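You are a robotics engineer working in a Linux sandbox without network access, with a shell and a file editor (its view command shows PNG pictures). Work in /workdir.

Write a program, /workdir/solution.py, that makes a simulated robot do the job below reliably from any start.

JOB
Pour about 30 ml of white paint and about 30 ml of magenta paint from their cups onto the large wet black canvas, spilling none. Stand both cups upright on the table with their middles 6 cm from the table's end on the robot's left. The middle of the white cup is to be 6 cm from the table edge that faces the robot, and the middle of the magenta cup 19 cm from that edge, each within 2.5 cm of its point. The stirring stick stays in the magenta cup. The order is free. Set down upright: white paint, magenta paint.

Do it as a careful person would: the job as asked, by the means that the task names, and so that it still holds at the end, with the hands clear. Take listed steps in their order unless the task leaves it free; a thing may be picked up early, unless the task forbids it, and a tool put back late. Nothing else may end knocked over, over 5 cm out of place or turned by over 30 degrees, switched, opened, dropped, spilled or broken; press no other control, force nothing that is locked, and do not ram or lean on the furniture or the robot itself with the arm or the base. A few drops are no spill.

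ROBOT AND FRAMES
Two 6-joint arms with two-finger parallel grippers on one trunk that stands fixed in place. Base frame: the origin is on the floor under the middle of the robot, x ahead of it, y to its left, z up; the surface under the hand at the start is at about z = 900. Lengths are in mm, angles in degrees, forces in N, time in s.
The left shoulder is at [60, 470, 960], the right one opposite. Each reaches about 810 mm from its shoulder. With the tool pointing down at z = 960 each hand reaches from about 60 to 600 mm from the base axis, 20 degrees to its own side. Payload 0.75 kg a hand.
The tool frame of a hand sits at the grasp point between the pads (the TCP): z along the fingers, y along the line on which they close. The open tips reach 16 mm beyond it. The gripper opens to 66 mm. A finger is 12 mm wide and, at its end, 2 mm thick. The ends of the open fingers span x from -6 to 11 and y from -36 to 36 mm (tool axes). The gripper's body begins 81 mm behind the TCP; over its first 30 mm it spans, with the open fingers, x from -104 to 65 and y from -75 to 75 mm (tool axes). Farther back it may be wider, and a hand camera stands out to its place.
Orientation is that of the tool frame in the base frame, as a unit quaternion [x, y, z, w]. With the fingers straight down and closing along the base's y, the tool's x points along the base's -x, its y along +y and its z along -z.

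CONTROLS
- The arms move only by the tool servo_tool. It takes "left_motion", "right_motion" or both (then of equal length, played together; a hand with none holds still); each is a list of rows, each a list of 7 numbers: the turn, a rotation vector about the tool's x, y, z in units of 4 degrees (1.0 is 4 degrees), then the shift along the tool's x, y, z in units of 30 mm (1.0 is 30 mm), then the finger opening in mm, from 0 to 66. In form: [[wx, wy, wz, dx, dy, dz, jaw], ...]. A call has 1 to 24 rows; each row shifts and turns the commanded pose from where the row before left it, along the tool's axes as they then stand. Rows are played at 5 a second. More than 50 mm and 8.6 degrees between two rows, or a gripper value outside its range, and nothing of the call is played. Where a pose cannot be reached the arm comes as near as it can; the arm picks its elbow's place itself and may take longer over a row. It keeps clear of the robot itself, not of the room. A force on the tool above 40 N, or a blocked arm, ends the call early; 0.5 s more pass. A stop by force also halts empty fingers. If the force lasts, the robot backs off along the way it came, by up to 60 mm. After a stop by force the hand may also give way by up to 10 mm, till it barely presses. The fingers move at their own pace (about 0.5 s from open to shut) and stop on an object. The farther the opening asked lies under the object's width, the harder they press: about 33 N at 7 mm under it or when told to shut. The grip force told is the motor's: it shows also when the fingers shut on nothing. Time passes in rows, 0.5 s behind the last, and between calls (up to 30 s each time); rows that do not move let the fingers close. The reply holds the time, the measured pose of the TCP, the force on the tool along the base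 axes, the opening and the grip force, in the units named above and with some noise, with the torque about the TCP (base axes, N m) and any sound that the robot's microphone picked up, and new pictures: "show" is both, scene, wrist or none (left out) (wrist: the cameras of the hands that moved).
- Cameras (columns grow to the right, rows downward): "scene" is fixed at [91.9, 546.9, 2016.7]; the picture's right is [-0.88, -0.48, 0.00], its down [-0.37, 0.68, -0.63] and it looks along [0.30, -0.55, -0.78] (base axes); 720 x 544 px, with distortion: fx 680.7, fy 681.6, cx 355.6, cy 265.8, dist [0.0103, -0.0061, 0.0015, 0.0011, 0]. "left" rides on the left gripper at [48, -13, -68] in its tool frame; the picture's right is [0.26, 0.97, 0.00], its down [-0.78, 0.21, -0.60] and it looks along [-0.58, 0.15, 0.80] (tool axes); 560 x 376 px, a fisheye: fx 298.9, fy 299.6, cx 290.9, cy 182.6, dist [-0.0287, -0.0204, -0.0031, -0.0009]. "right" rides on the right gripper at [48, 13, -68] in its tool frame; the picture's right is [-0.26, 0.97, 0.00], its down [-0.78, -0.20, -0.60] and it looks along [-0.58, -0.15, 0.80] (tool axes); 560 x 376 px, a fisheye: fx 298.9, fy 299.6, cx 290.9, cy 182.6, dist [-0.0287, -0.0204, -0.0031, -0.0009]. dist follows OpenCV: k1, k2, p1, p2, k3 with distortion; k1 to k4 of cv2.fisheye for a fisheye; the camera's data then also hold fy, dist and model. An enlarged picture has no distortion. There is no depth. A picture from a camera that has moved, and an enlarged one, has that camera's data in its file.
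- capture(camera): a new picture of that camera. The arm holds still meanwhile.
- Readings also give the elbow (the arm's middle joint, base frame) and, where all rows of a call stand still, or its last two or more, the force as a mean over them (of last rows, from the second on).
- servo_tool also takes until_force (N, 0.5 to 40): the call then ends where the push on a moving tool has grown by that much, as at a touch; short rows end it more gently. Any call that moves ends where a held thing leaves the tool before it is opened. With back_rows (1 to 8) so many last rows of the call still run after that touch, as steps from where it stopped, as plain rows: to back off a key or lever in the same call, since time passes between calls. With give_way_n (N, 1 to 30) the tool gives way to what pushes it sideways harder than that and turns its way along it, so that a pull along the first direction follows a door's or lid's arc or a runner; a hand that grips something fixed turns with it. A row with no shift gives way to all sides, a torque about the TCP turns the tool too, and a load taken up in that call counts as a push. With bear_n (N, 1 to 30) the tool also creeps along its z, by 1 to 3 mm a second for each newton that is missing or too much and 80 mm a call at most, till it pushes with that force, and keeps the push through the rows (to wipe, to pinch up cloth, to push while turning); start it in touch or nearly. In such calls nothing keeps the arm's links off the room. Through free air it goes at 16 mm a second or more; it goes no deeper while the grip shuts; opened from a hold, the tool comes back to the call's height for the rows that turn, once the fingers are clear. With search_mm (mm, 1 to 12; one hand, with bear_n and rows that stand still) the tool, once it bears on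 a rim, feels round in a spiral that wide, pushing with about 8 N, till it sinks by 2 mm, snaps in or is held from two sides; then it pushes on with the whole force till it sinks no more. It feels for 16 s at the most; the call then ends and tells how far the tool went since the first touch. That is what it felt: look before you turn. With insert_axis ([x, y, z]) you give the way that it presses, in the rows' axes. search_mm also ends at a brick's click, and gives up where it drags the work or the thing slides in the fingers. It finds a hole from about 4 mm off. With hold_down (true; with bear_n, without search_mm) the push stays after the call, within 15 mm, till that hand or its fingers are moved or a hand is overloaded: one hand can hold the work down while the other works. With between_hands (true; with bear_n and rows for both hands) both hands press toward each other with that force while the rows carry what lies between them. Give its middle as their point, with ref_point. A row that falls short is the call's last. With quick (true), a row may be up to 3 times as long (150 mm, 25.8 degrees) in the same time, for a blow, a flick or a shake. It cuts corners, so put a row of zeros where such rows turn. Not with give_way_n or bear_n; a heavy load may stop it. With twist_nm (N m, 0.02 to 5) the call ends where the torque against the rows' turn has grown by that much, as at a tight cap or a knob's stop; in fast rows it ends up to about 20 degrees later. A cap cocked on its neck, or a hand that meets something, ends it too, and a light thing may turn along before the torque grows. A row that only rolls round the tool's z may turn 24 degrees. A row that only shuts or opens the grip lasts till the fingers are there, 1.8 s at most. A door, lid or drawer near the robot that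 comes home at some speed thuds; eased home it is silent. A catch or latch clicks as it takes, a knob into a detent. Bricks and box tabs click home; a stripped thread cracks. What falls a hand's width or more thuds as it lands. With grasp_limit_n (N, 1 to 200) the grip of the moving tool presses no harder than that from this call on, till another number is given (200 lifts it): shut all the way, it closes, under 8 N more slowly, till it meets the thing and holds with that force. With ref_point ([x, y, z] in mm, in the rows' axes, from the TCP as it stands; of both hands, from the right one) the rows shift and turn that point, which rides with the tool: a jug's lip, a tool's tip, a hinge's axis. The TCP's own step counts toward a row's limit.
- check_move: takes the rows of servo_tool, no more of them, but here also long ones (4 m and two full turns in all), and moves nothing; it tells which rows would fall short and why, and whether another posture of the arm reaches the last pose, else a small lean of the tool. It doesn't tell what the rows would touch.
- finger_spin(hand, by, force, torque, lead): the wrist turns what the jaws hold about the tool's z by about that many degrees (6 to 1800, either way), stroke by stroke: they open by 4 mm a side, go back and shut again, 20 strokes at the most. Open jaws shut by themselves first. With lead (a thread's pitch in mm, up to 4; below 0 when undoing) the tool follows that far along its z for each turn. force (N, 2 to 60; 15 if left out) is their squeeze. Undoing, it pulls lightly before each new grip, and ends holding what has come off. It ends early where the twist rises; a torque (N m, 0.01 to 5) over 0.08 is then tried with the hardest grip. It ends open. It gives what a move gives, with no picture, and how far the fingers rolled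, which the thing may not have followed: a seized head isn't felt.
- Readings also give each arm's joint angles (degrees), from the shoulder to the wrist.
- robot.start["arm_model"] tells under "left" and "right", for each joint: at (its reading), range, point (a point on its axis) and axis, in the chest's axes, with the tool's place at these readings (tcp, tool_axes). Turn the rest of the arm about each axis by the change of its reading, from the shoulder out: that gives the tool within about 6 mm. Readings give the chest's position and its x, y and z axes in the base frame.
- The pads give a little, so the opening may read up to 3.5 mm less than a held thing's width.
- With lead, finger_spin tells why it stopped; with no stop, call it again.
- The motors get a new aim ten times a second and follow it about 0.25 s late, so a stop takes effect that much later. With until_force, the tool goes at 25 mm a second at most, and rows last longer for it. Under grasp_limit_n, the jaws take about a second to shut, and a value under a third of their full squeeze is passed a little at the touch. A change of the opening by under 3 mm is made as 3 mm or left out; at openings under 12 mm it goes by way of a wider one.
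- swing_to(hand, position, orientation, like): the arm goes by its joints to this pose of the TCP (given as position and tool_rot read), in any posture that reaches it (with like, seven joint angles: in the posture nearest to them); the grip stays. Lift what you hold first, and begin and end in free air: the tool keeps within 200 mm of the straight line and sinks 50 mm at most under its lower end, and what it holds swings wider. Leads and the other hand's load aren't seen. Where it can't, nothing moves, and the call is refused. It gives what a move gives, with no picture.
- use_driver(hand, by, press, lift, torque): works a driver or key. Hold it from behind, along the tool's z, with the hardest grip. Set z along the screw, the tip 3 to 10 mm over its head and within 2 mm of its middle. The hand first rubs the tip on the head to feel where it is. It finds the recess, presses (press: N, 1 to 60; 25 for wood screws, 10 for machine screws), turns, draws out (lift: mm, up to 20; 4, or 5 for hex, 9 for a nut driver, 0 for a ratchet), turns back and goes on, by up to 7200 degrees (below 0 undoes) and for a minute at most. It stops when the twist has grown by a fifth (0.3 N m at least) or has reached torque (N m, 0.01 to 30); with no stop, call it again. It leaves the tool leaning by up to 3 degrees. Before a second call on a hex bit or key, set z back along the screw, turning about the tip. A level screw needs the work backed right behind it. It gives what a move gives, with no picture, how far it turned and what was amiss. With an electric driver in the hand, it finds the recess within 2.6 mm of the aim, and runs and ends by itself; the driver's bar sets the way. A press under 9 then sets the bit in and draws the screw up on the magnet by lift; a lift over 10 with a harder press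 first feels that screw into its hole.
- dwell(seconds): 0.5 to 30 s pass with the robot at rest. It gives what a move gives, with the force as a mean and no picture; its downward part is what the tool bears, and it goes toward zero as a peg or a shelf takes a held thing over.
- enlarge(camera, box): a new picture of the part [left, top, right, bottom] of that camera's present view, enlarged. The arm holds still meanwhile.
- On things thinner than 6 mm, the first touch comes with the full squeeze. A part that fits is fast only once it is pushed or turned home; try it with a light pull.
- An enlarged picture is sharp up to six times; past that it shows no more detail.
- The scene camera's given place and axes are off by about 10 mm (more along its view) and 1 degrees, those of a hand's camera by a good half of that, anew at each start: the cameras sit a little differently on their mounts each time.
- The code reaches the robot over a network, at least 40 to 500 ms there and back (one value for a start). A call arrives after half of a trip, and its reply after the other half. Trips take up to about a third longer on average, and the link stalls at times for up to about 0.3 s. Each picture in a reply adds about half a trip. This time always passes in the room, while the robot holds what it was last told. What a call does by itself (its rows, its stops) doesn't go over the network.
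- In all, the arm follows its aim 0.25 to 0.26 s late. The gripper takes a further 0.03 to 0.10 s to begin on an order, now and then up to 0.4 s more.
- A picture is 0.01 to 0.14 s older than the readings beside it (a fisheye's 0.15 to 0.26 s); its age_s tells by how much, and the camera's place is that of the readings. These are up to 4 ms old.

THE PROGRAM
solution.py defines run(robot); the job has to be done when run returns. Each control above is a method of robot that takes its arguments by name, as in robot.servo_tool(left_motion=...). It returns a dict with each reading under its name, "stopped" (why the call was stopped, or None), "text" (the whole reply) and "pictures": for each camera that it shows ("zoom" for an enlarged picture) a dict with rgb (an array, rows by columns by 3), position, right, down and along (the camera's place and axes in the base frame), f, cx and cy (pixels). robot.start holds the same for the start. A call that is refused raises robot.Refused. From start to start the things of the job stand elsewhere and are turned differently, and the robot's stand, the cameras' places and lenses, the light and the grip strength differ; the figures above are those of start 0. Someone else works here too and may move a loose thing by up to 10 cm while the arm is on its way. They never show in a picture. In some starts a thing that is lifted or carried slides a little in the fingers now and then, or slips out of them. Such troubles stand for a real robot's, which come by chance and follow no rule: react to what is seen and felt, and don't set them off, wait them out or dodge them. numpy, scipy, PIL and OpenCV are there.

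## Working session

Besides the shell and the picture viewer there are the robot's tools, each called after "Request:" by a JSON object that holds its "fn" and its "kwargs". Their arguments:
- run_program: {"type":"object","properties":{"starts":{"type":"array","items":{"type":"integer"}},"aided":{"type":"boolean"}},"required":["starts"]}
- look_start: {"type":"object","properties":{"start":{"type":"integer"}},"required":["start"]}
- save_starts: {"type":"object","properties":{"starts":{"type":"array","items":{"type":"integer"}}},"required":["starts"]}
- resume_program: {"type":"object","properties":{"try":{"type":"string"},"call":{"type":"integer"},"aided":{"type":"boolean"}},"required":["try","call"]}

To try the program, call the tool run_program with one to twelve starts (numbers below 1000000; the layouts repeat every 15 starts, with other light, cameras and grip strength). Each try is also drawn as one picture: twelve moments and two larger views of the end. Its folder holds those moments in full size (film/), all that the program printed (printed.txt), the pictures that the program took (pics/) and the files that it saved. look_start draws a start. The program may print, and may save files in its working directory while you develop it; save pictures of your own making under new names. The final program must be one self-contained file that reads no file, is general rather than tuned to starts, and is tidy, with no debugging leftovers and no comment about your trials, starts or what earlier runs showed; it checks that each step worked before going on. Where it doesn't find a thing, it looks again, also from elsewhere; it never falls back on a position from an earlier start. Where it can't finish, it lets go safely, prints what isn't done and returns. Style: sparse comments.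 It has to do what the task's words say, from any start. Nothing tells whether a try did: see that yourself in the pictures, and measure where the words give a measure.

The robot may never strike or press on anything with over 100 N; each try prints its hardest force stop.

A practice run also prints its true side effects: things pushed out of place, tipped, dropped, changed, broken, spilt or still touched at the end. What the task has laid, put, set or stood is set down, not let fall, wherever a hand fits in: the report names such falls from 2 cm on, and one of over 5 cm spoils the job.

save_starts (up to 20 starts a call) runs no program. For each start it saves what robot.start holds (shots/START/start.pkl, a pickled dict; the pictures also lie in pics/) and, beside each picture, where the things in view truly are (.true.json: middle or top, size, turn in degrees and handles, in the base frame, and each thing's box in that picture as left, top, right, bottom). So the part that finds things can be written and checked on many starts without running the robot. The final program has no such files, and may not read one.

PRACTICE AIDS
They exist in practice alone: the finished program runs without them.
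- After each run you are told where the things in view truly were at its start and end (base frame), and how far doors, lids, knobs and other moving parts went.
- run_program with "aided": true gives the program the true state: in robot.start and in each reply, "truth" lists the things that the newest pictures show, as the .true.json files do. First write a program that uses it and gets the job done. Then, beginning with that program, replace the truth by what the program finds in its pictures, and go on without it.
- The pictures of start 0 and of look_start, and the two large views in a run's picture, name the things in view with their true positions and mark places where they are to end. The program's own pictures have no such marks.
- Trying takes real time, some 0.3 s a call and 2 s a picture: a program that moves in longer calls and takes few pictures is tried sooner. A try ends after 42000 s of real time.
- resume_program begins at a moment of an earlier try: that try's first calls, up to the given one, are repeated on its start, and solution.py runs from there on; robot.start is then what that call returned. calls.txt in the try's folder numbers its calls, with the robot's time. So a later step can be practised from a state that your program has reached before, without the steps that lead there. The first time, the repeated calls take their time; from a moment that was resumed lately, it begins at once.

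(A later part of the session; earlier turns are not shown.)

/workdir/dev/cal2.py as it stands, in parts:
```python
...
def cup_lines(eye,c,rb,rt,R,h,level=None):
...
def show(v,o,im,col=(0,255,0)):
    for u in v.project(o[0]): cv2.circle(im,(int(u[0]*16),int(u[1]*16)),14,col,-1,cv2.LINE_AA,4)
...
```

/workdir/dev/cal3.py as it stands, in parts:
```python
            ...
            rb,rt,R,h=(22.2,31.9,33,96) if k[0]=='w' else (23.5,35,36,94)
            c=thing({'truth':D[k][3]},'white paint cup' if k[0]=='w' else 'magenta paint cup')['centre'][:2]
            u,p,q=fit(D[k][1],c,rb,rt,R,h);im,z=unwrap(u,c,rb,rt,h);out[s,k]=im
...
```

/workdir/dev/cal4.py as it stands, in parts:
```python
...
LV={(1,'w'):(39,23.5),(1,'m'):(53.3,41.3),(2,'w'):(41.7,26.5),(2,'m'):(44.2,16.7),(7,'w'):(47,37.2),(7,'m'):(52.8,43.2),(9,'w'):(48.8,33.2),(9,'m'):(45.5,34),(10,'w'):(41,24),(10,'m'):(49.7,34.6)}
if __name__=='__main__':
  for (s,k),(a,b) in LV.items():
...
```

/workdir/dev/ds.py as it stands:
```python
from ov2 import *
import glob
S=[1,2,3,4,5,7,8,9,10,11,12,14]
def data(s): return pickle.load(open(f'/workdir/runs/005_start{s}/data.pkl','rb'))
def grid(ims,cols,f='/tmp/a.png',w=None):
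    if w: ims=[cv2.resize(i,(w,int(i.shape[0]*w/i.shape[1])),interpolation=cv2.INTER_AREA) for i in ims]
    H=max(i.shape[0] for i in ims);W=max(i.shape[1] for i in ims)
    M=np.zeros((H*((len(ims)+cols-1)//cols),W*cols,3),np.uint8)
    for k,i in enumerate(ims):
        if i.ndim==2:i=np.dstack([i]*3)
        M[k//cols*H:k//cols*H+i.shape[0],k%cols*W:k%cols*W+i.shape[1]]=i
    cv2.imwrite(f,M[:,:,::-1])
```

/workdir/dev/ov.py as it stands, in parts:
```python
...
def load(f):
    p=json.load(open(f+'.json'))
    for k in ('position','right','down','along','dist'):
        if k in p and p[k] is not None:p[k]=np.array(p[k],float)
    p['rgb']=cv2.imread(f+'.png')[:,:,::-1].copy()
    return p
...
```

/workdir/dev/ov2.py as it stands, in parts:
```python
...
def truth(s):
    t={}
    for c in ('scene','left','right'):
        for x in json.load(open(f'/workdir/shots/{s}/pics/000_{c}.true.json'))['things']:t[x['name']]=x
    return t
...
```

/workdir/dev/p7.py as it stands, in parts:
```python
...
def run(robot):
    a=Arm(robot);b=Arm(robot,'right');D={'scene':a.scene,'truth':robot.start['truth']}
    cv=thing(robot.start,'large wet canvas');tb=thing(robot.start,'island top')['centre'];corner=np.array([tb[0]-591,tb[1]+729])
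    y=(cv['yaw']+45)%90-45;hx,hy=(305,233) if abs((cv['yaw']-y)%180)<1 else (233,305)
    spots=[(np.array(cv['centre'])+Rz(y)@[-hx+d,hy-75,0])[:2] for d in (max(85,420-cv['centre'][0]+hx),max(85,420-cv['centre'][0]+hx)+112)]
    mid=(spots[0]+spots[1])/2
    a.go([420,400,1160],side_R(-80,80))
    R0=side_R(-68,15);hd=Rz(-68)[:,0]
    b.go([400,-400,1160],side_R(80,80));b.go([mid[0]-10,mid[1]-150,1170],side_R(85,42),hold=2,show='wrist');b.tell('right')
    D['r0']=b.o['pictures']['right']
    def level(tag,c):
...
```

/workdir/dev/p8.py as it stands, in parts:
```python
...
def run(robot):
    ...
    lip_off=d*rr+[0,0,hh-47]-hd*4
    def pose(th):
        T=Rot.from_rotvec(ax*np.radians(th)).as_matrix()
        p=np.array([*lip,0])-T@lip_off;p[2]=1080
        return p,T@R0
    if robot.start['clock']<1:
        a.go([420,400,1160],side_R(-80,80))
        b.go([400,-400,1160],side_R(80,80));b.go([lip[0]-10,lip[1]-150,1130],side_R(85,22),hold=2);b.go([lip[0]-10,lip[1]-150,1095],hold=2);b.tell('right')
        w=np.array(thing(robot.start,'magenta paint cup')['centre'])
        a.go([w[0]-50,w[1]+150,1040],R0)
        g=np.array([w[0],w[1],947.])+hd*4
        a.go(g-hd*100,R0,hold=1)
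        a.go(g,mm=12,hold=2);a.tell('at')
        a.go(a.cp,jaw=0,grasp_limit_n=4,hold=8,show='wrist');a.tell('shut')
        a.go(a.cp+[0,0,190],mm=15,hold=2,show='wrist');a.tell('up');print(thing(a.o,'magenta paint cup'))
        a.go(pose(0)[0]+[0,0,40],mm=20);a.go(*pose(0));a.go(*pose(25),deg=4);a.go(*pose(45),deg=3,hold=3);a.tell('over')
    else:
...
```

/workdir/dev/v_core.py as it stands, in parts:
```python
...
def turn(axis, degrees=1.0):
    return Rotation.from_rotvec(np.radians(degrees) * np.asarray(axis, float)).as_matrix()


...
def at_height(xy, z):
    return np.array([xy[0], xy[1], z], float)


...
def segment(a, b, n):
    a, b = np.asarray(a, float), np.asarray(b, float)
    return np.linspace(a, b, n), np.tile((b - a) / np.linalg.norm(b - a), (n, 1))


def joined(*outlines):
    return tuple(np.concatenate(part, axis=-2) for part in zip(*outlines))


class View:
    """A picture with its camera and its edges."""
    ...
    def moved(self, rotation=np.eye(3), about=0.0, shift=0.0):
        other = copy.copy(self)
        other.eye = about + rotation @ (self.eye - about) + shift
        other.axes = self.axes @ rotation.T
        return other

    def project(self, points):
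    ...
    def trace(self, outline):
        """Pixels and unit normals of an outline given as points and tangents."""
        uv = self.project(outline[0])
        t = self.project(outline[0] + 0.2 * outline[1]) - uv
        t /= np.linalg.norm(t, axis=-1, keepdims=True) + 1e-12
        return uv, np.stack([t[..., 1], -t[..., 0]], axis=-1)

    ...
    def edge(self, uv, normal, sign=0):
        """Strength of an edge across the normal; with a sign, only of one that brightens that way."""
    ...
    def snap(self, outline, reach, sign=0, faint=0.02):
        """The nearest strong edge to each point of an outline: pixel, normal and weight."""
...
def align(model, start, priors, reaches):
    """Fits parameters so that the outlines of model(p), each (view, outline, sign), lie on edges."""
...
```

View /tmp/a.png

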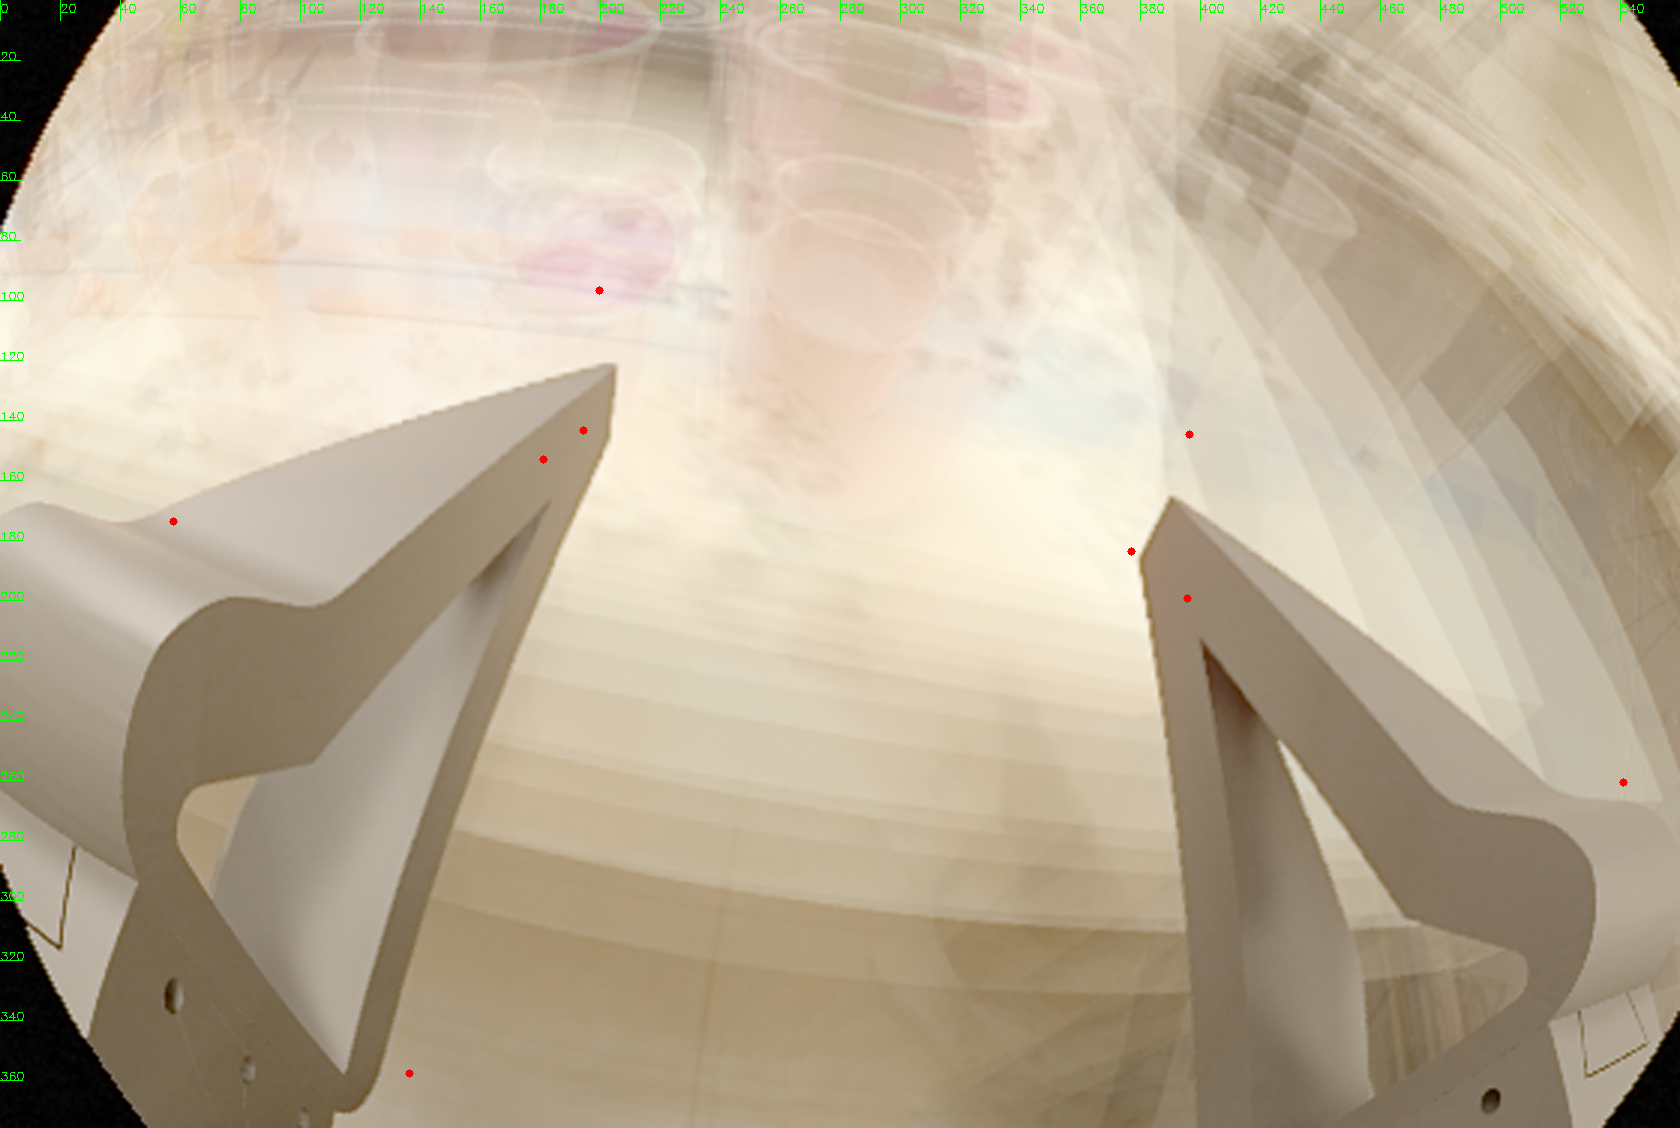

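```bash
cd /workdir/dev; cat > fin1.py <<'E'
from ds import *
from v_core import *
def toolview(e):
    pic=dict(e['pic']);R=e['R']
    pic['position']=R.T@(np.array(pic['position'])-e['p'])
    for k in('right','down','along'):pic[k]=R.T@np.array(pic[k])
    return pic
D=data(11);pic=toolview(D['s1']);v=View(pic)
print([np.round(pic[k],3).tolist() for k in('position','right','down','along')])
L=np.array([(205,122),(203,146),(183,167),(104,254),(110,200),(47,173)])-.33;Rr=np.array([(390,165.5),(380,186),(400,212.5),(469,305),(480,264),(517,263)])-.33
def pts(p,s):
    P=np.c_[p[6:18:2],np.full(6,33.),p[7:18:2]];P[5,1]=p[18];P[:,1]*=s;return P
def f(p):
    u=v.moved(turn(p[:3]),v.eye,p[3:6]);w=np.array([1,1,1,1,.3,.3])[:,None]
    return np.r_[((u.project(pts(p,-1))-L)*w).ravel(),((u.project(pts(p,1))-Rr)*w).ravel(),p[:3]/.4,p[3:6]/30,(p[7]-16)*3,(p[6]+p[8])]
r=least_squares(f,[0]*6+[6,16,-6,16,0,-5,0,-40,20,-40,20,-40,55]);print(r.x,r.fun)
u=v.moved(turn(r.x[:3]),v.eye,r.x[3:6])
def back(px,y):
    q=least_squares(lambda q:u.project(np.array([q[0],y,q[1]]))-px,[0,-30]).x;return q
print(back((125,364),-33),back((160,238),-33),back((400,375),33),back((393,270),33))
for s in (1,2,3):
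    D=data(s)
    for k in('s1','w3'):
        pic=toolview(D[k]);print([np.round(pic[k],3).tolist() for k in('position','right','along')],pic['f'],pic['cx'],pic['cy'])
E
python3 fin1.py
```

```text
[[47.329, -13.604, -68.693], [0.256, 0.967, -0.001], [-0.775, 0.204, -0.598], [-0.578, 0.154, 0.802]]
[  1.5   0.    0.9   3.3   1.3  -2.3   4.7  16.   -4.7  16.    0.7  -5.   13.1 -47.2  19.7 -41.8  16.9 -37.5  52.9] [-1.7 -0.  -2.1 -0.  -0.8 -0.3  2.7 -1.   1.  -0.2  0.  -0.1 -0.8 -0.6 -1.  -0.7 -0.5  0.1  1.8  2.2  0.7  0.6 -0.   0.2  3.7  0.   2.2  0.1  0.  -0.1  0.  -0. ]
[-14.9 -57.6] [ -8.5 -24.2] [-16.5 -51. ] [-10.3 -19.2]
[[47.405, -14.123, -68.977], [0.255, 0.967, 0.001], [-0.577, 0.151, 0.803]] 298.9 290.9 182.6
[[47.676, -14.273, -68.423], [0.255, 0.967, -0.0], [-0.577, 0.153, 0.802]] 298.9 290.9 182.6
[[47.264, -11.656, -68.95], [0.257, 0.966, -0.003], [-0.577, 0.156, 0.802]] 298.9 290.9 182.6
[[47.654, -11.487, -69.346], [0.257, 0.966, 0.0], [-0.576, 0.153, 0.803]] 298.9 290.9 182.6
[[48.879, -11.464, -67.042], [0.256, 0.967, 0.001], [-0.578, 0.152, 0.802]] 298.9 290.9 182.6
[[48.294, -11.328, -66.706], [0.255, 0.967, 0.0], [-0.578, 0.152, 0.802]] 298.9 290.9 182.6
```

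```bash
cd /workdir/dev; cat > fin2.py <<'E'
from ds import *
from v_core import *
def toolview(e):
    pic=dict(e['pic']);R=e['R']
    pic['position']=np.array([48,-13,-68.])
    for k in('right','down','along'):pic[k]=R.T@np.array(pic[k])
    return pic
def mean_view(D,keys):
    pic=toolview(D['s1']);pic['rgb']=np.mean([D[k]['pic']['rgb'] for k in keys],axis=0);return View(pic)
M0=np.array([4.7,34.,16, -4.7,33,16, -15.5,33,-54, 16.9,52.9,-37.5, 19.7,33,-41.8, .7,33,-5,13.1,33,-47.2,4.7,33,16])
def outline(M):
    P=M.reshape(-1,3);o=[]
    for s in(-1,1):
        Q=P*[1,s,1]
        def seg(a,b,n,t0=.05,t1=.95):return segment(Q[a]+(Q[b]-Q[a])*t0,Q[a]+(Q[b]-Q[a])*t1,n)
        o+=[seg(7,1,8,.15,.85),seg(1,2,25),seg(0,3,25,.03,.9),seg(7,4,14,.1,.9),seg(5,6,10,.2,.9)]
    return joined(*o)
if __name__=='__main__':
    V={s:mean_view(data(s),('s1','s2','s3','w1','w2','w3','m1','m2','m3')) for s in S};P={}
    o=outline(M0);g=np.array(np.meshgrid(*[np.arange(-10,10.1,1)]*3)).reshape(3,-1).T
    for s,v in V.items():
        e=v.edge(*v.trace((o[0][None]-g[:,None],o[1][None])));sc=(e/(e+.03)).mean(1);t=g[sc.argmax()]
        P[s]=align(lambda p:[(v.moved(turn(p[:3]),v.eye,p[3:6]),o,0)],[0,0,0,*t],lambda p:np.r_[p[:3]/.5,p[3:]/5],[8,5,3])
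    M=M0.copy();fs=np.zeros(len(S))
    def cam(s,p,k):
        u=V[s].moved(turn(p[:3]),V[s].eye,p[3:6]);u.focal=u.focal*(1+k[0]/100);u.centre=u.centre+k[1:];return u
    K=np.zeros((len(S),3))
    for it in range(3):
        marks={s:cam(s,P[s],K[i]).snap(outline(M),3) for i,s in enumerate(S)}
        def f(x):
            M=x[:24];o=outline(M);r=[(M-M0)/8,[(M[5]-16)*5,(M[23]-16)*5,(M[2]-16)*5,(M[4]-33)*10,(M[22]-33)*10]]
            for i,s in enumerate(S):
                p=x[24+9*i:33+9*i];uv,n,w=marks[s];d=((cam(s,p,p[6:]).project(o[0])-uv)*n).sum(1)*w
                r+=[d/np.sqrt(np.sqrt(1+d*d*4)),p[:3]/.5,p[3:6]/4,p[6:]/[.5,2,2]]
            return np.concatenate(r)
        r=least_squares(f,np.r_[M,np.concatenate([np.r_[P[s],K[i]] for i,s in enumerate(S)])],max_nfev=12);M=r.x[:24]
        for i,s in enumerate(S):P[s]=r.x[24+9*i:30+9*i];K[i]=r.x[30+9*i:33+9*i]
        print(np.sqrt((r.fun**2).mean()),M.reshape(-1,3).tolist() if 0 else np.round(M,1).tolist())
    ims=[]
    for i,s in enumerate(S):
        print(s,P[s],K[i]);u=cam(s,P[s],K[i]);im=np.clip(V[s].rgb/V[s].bright*300,0,255).astype(np.uint8)
        for q in u.project(outline(M)[0]):cv2.circle(im,(int(q[0]*16),int(q[1]*16)),12,(0,255,0),-1,cv2.LINE_AA,4)
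        ims.append(im[80:])
    grid(ims,3);pickle.dump((M,P),open('fin.pkl','wb'))
E
time python3 fin2.py
```

```text
0.3085993684851807 [7.4, 35.6, 16.0, -1.7, 33.0, 16.0, -24.7, 38.8, -52.8, 18.8, 59.8, -39.9, 18.7, 38.3, -39.4, 1.3, 34.9, -1.3, 12.0, 38.9, -50.0, 7.9, 33.0, 16.0]
0.29278970425312534 [7.7, 35.2, 16.0, -1.7, 33.0, 16.0, -26.3, 39.4, -52.9, 17.7, 55.9, -32.7, 18.3, 38.7, -38.8, 1.9, 35.1, -3.2, 10.1, 39.0, -44.1, 8.0, 33.0, 16.0]
0.2852855143351232 [7.6, 35.4, 16.0, -1.8, 33.0, 16.0, -25.6, 39.2, -50.6, 18.4, 57.4, -36.4, 18.4, 38.8, -39.7, 2.0, 35.2, -4.0, 11.4, 39.7, -50.5, 7.9, 33.0, 16.0]
1 [ 0.1  0.1 -0.3  3.9  1.7 -0.5] [ 0.  -0.3  0.1]
2 [ 0.6  0.  -0.5  4.3 -5.4 -5.8] [-0.1  0.3  0.4]
3 [ 0.2 -0.1 -0.3  4.2 -2.3 -3.8] [-0.1 -0.1 -0.2]
4 [ 0.4  0.2  0.1 -5.4  4.1 10.4] [0.1 0.7 1.2]
5 [-0.1 -0.1  0.1 -7.9 -1.4  5.4] [ 0.1  0.1 -0.2]
7 [ 0.5 -0.4 -0.4 -0.4 -1.6 -2.3] [-0.   0.3 -0.7]
8 [ 0.2  0.2 -0.3  7.   1.2 -1.7] [-0.1 -0.1  0.5]
9 [ 0.4 -0.1  0.3 -2.9  2.4  0. ] [-0.   1.3  0.2]
10 [ 0.3  0.2  0.2 -6.1  1.4 11.6] [0.1 0.6 0.7]
11 [ 0.3 -0.   0.   5.9 -2.6 -2.9] [-0.1  0.4 -0.1]
12 [-0.6  0.3 -0.1 -8.   4.3 10.6] [ 0.1 -1.1  0.6]
14 [-0.4 -0.1 -0.2  5.6 -4.6 -5.3] [-0.1 -1.2 -0.6]
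real	0m10.028s
user	0m12.940s
sys	0m0.910s
```

View /tmp/a.png

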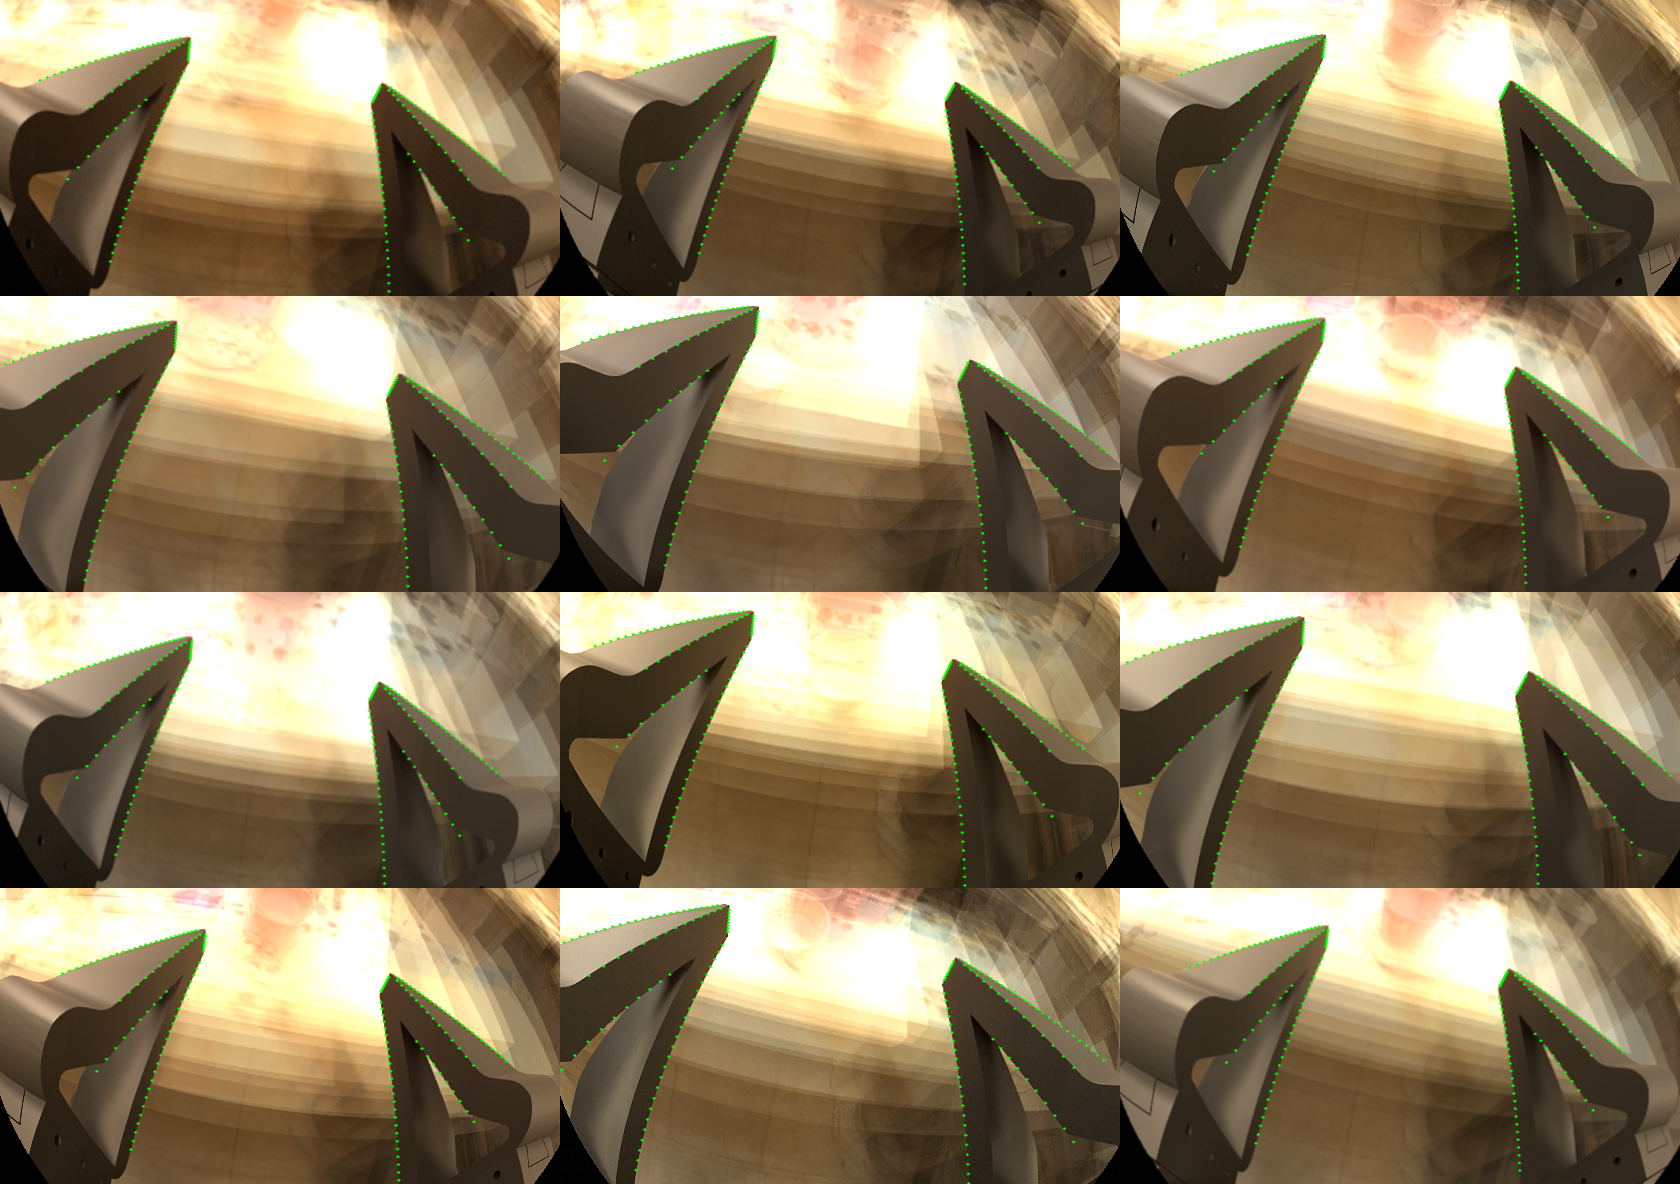

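```bash
cd /workdir/dev; cat > he1.py <<'E'
from cal2 import *
from fin2 import outline
import kin
M,MP=pickle.load(open('fin.pkl','rb'))
CUP={'white paint cup':(22.2,31.9,33,96),'magenta paint cup':(23.5,35,36,94)}
def handview(e,mount):
    pic=dict(e['pic']);R=e['R'];pic['position']=e['p']+R@[48,-13,-68.]
    v=View(pic);v=v.moved(turn(R@mount[:3]),v.eye,R@mount[3:6])
    P=M.reshape(-1,3)
    for s in(-1,1):
        q=np.array([P[1],P[7],P[0],P[3],[30,62,-45],[30,70,-70],[-60,60,-70],[-40,39,-62],P[2]])*[1,s,1]
        q=np.concatenate([np.linspace(a,b,8) for a,b in zip(q,np.roll(q,-1,0))])
        u=v.project(e['p']+q@R.T).astype(np.int32);cv2.fillPoly(v.usable,[u],0);cv2.polylines(v.usable,[u],True,0,9)
    return v
def table(c):
    c=at_height(c,900)
    return joined(segment(c+[10,0,0],c+[500,0,0],50),segment(c+[10,0,-38],c+[500,0,-38],50),segment(c+[0,-5,0],c+[0,-130,0],25))
def scene(u,T,c):
    return [(u,table(c),0)]+[(u,cup_lines(u.eye,T[n]['centre'],*CUP[n]),0) for n in CUP]
def score(m):
    e=np.concatenate([v.edge(*v.trace(o)) for v,o,_ in m]);return (e/(e+.03)).mean()
if __name__=='__main__':
    out={};ims=[];rng=np.random.default_rng(0)
    for s in S:
        D=data(s);T=truth(s);tb=T['island top']['centre'];c=(tb[0]-591,tb[1]+729);p=None
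        for k in('s2','s1','s3','w1','w2','m1','m2'):
            e=D[k];v=handview(e,MP[s]);W=e['p']-e['R'][:,2]*200
            mod=lambda p:scene(v.moved(turn(p[:3]),W,p[3:]),T,c)
            pri=lambda p:np.r_[p[:3]/5,p[3:]/20]
            if p is None:
                vb=handview(dict(e,pic=dict(e['pic'],rgb=cv2.GaussianBlur(e['pic']['rgb'],(0,0),3))),MP[s]);vb.gx*=3;vb.gy*=3
                cand=rng.normal(size=(2500,6))*[3,3,3,8,8,8]
                cand=sorted(cand,key=lambda p:-score(scene(vb.moved(turn(p[:3]),W,p[3:]),T,c)))[:8]
                p=max([align(mod,q,pri,[14,10,6,4,3]) for q in cand],key=lambda p:score(mod(p)))
            else:p=max([align(mod,p0,pri,r) for r in([14,10,6,4,3],[7,5,4,3])],key=lambda p:score(mod(p)))
            if k=='s2':p0=p
            tcp=W+turn(p[:3])@(e['p']-W)+p[3:]
            out[s,k]=(e['q'],e['p'],e['R'],tcp,turn(p[:3])@e['R'])
            print(s,k,'rot',p[:3],'dTCP',tcp-e['p'],round(score(mod(p)),2))
            if k in('s2','w2'):
                im=np.clip(v.rgb/v.bright*230*(.6+.4*v.usable[...,None]),0,255).astype(np.uint8)
                for u,o,_ in mod(p):show(u,o,im)
                ims.append(im[:260,60:500])
    grid(ims,4);pickle.dump(out,open('he1.pkl','wb'))
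E
time python3 he1.py
```

```text
1 s2 rot [ 2.4  0.2 -3. ] dTCP [ 2.  -8.9 -7.6] 0.54
1 s1 rot [ 3.  -0.2 -1.8] dTCP [ 0.1 -6.4 -4.3] 0.59
1 s3 rot [ 3.8 -0.5 -3. ] dTCP [ -0.1 -12.9   5.1] 0.59
1 w1 rot [ 2.3 -0.9 -3.1] dTCP [-2.5 -6.7  2. ] 0.46
1 w2 rot [ 1.6 -1.  -2.7] dTCP [-4.6 -5.4  1.7] 0.35
1 m1 rot [ 2.3 -0.7 -3.1] dTCP [-4.  -8.9 -3.4] 0.51
1 m2 rot [ 1.9 -0.4 -4. ] dTCP [-3.5 -9.3 -5.7] 0.37
2 s2 rot [-1.8 -2.2 -0.1] dTCP [ 0.2  3.3 10.4] 0.44
2 s1 rot [-1.4 -1.5 -1.4] dTCP [-4.4  0.4  9.2] 0.43
2 s3 rot [-1.  -2.1  1.1] dTCP [ 3.9  2.1 10. ] 0.47
2 w1 rot [-0.9 -2.   1.3] dTCP [ 7.3  3.7 10.7] 0.6
2 w2 rot [-1.5 -4.2  3.8] dTCP [-6.7  6.9  8.6] 0.3
2 m1 rot [-1.2 -1.6  0.4] dTCP [5.8 4.3 9.9] 0.5
2 m2 rot [-2.3 -1.9  0.4] dTCP [6.9 8.7 9.5] 0.39
3 s2 rot [-0.1 -0.8  0.8] dTCP [ 4.3 -3.1  8.8] 0.52
3 s1 rot [-1.3 -1.5 -0.1] dTCP [-4.2 -1.2  7.9] 0.56
3 s3 rot [ 0.9 -1.2  1.5] dTCP [ 5.8 -1.3 10.8] 0.57
3 w1 rot [ 0.7 -1.   1.9] dTCP [5.6 2.3 7.6] 0.57
3 w2 rot [-0.  -1.8  1.3] dTCP [7.8 6.7 9.1] 0.31
3 m1 rot [ 0.4 -0.7  1.4] dTCP [5.5 2.9 7.8] 0.55
3 m2 rot [-0.7 -0.7  2.1] dTCP [5.4 6.  6.2] 0.41
4 s2 rot [ 5.8  2.7 -1.6] dTCP [-10.  -10.8 -14.5] 0.49
4 s1 rot [5.9 3.2 1.3] dTCP [-11.   -8.2 -16.9] 0.27
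4 s3 rot [ 5.9  2.1 -2.4] dTCP [-18.4 -18.1 -12.2] 0.47
4 w1 rot [ 2.7  0.4 -2. ] dTCP [-10.9  -7.8 -10.9] 0.21
4 w2 rot [ 6.5  2.5 -4.8] dTCP [ -4.2 -18.8 -11. ] 0.1
4 m1 rot [ 5.8  3.7 -4.8] dTCP [-10.5 -19.  -16.5] 0.42
4 m2 rot [ 7.   4.4 -5.4] dTCP [ -4.  -20.5 -18.1] 0.18
5 s2 rot [ 4.4  1.6 -2.5] dTCP [-5.6 -9.6 -9.9] 0.33
5 s1 rot [ 5.   1.1 -0.4] dTCP [-0.2 -7.3 -9.8] 0.45
5 s3 rot [ 3.3  2.4 -3.8] dTCP [ -6.1 -11.1  -8.3] 0.38
5 w1 rot [ 3.9 -1.3 -1.2] dTCP [-15.9 -20.4 -15.4] 0.26
5 w2 rot [ 3.2  0.5 -4. ] dTCP [-10.2 -13.3  -9.3] 0.27
5 m1 rot [ 4.8  2.  -4. ] dTCP [ -5.2 -14.8 -10.5] 0.43
5 m2 rot [ 4.1  1.5 -4.6] dTCP [ -7.6 -14.1 -11.3] 0.34
7 s2 rot [ 0.1 -0.6  2.9] dTCP [-4.5 -3.8  0.2] 0.46
7 s1 rot [-1.9  0.4  1.9] dTCP [-0.2  3.4 -0. ] 0.41
7 s3 rot [ 1.8 -0.   2.9] dTCP [-1.5 -4.8  5.4] 0.48
7 w1 rot [1.6 1.1 2.1] dTCP [4.1 0.8 4.7] 0.48
7 w2 rot [0.9 1.  2.3] dTCP [3.1 4.3 2. ] 0.34
7 m1 rot [1.2 1.  2. ] dTCP [1.9 1.4 5. ] 0.48
7 m2 rot [-0.   1.4  0.7] dTCP [4.6 2.5 0.1] 0.36
8 s2 rot [ 1.5 -2.9 -1.2] dTCP [-6.2 -4.7 -1.7] 0.36
8 s1 rot [ 1.8 -2.2 -1.9] dTCP [-3.7 -4.  -0.5] 0.41
8 s3 rot [ 1.5 -1.8 -0.7] dTCP [-4.8 -5.7 -1. ] 0.4
8 w1 rot [ 2.  -1.7 -1.7] dTCP [-1.6 -5.8  3.3] 0.52
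8 w2 rot [ 1.1 -2.1 -1.2] dTCP [-3.2 -2.6  1.5] 0.36
8 m1 rot [ 2.5 -1.7 -1.7] dTCP [-1.3 -6.3  1.8] 0.55
8 m2 rot [ 2.1 -1.8 -1.8] dTCP [-1.3 -4.7 -0.4] 0.44
9 s2 rot [ 2.6 -4.2 -0.7] dTCP [ 1.  -5.9 -4.4] 0.34
9 s1 rot [ 1.9 -4.7 -1.9] dTCP [ 0.9 -7.8 -0.9] 0.45
9 s3 rot [ 3.7 -5.   0.6] dTCP [-5.  -9.2 -6.5] 0.43
9 w1 rot [ 2.8 -4.3 -0.8] dTCP [-2.2 -3.1 -4.3] 0.42
9 w2 rot [ 3.2 -4.9 -0.7] dTCP [-4.2 -2.2 -3.5] 0.34
9 m1 rot [ 3.6 -4.5 -0.3] dTCP [-1.1 -6.1 -2.7] 0.5
9 m2 rot [ 3.5 -5.   0.4] dTCP [-2.8 -4.4 -3.7] 0.3
10 s2 rot [ 3.8 -2.5 -0.3] dTCP [ -3.9 -10.2 -11.1] 0.51
10 s1 rot [ 1.6 -2.9 -0.3] dTCP [  0.6  -2.9 -10.7] 0.49
10 s3 rot [ 4.9 -1.5 -1.3] dTCP [ -2.4 -12.   -6.4] 0.51
10 w1 rot [ 4.9 -4.5  0.5] dTCP [-14.4  -9.9  -9.1] 0.34
10 w2 rot [ 3.9 -2.1 -1.7] dTCP [-9.8 -6.8 -9.4] 0.31
10 m1 rot [ 5.  -2.1 -1.2] dTCP [ -5.6 -10.3  -7.9] 0.47
10 m2 rot [ 5.  -2.1 -1.4] dTCP [ -7.8  -9.4 -10.1] 0.34
11 s2 rot [ 2.   0.2 -0.7] dTCP [-3.5 -7.  -1.2] 0.45
11 s1 rot [ 1.6  0.  -0.3] dTCP [-1.8 -3.7  0.6] 0.5
11 s3 rot [ 0.8  0.6 -1.4] dTCP [ 1.2 -4.5 -3.4] 0.51
11 w1 rot [ 2.2  0.3 -1.1] dTCP [-1.8 -3.7  2.8] 0.48
11 w2 rot [ 2.2  0.5 -1.1] dTCP [-1.7 -3.1  1.7] 0.36
11 m1 rot [ 2.6  0.5 -1.2] dTCP [-1.4 -5.2  2.2] 0.56
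11 m2 rot [ 2.1  0.5 -1.5] dTCP [-1.2 -3.7  0.3] 0.45
12 s2 rot [0.6 4.1 0.4] dTCP [ 3.1 -3.7 -0.7] 0.49
12 s1 rot [0.9 3.1 1.7] dTCP [ 0.6 -5.3 -2.9] 0.48
12 s3 rot [ 0.8  3.9 -0.3] dTCP [ 1.6 -3.7  1.5] 0.5
12 w1 rot [ 0.4  3.2 -0.3] dTCP [ 0.2 -1.6  2.5] 0.41
12 w2 rot [ 1.4  4.3 -1.8] dTCP [ 5.2 -3.4  2.5] 0.28
12 m1 rot [ 1.2  3.7 -0.8] dTCP [ 0.3 -4.6  0.6] 0.47
12 m2 rot [ 1.3  4.2 -1. ] dTCP [10.2 -2.8  0.8] 0.22
14 s2 rot [0.6 2.3 2.1] dTCP [ 4.2 -4.8  2.4] 0.51
14 s1 rot [-0.4  0.6  2.6] dTCP [-3.8 -3.5  6.9] 0.54
14 s3 rot [2.  2.4 1.6] dTCP [ 6.  -3.2  7.6] 0.58
14 w1 rot [1.7 2.4 2. ] dTCP [4.5 1.8 3.6] 0.53
14 w2 rot [0.9 2.5 1.7] dTCP [4.7 4.2 0.4] 0.37
14 m1 rot [1.8 2.3 2. ] dTCP [2.3 1.  4.1] 0.54
14 m2 rot [-0.2  2.2  2.5] dTCP [2.5 3.8 1. ] 0.33
real	1m1.554s
user	1m1.439s
sys	0m0.144s
```

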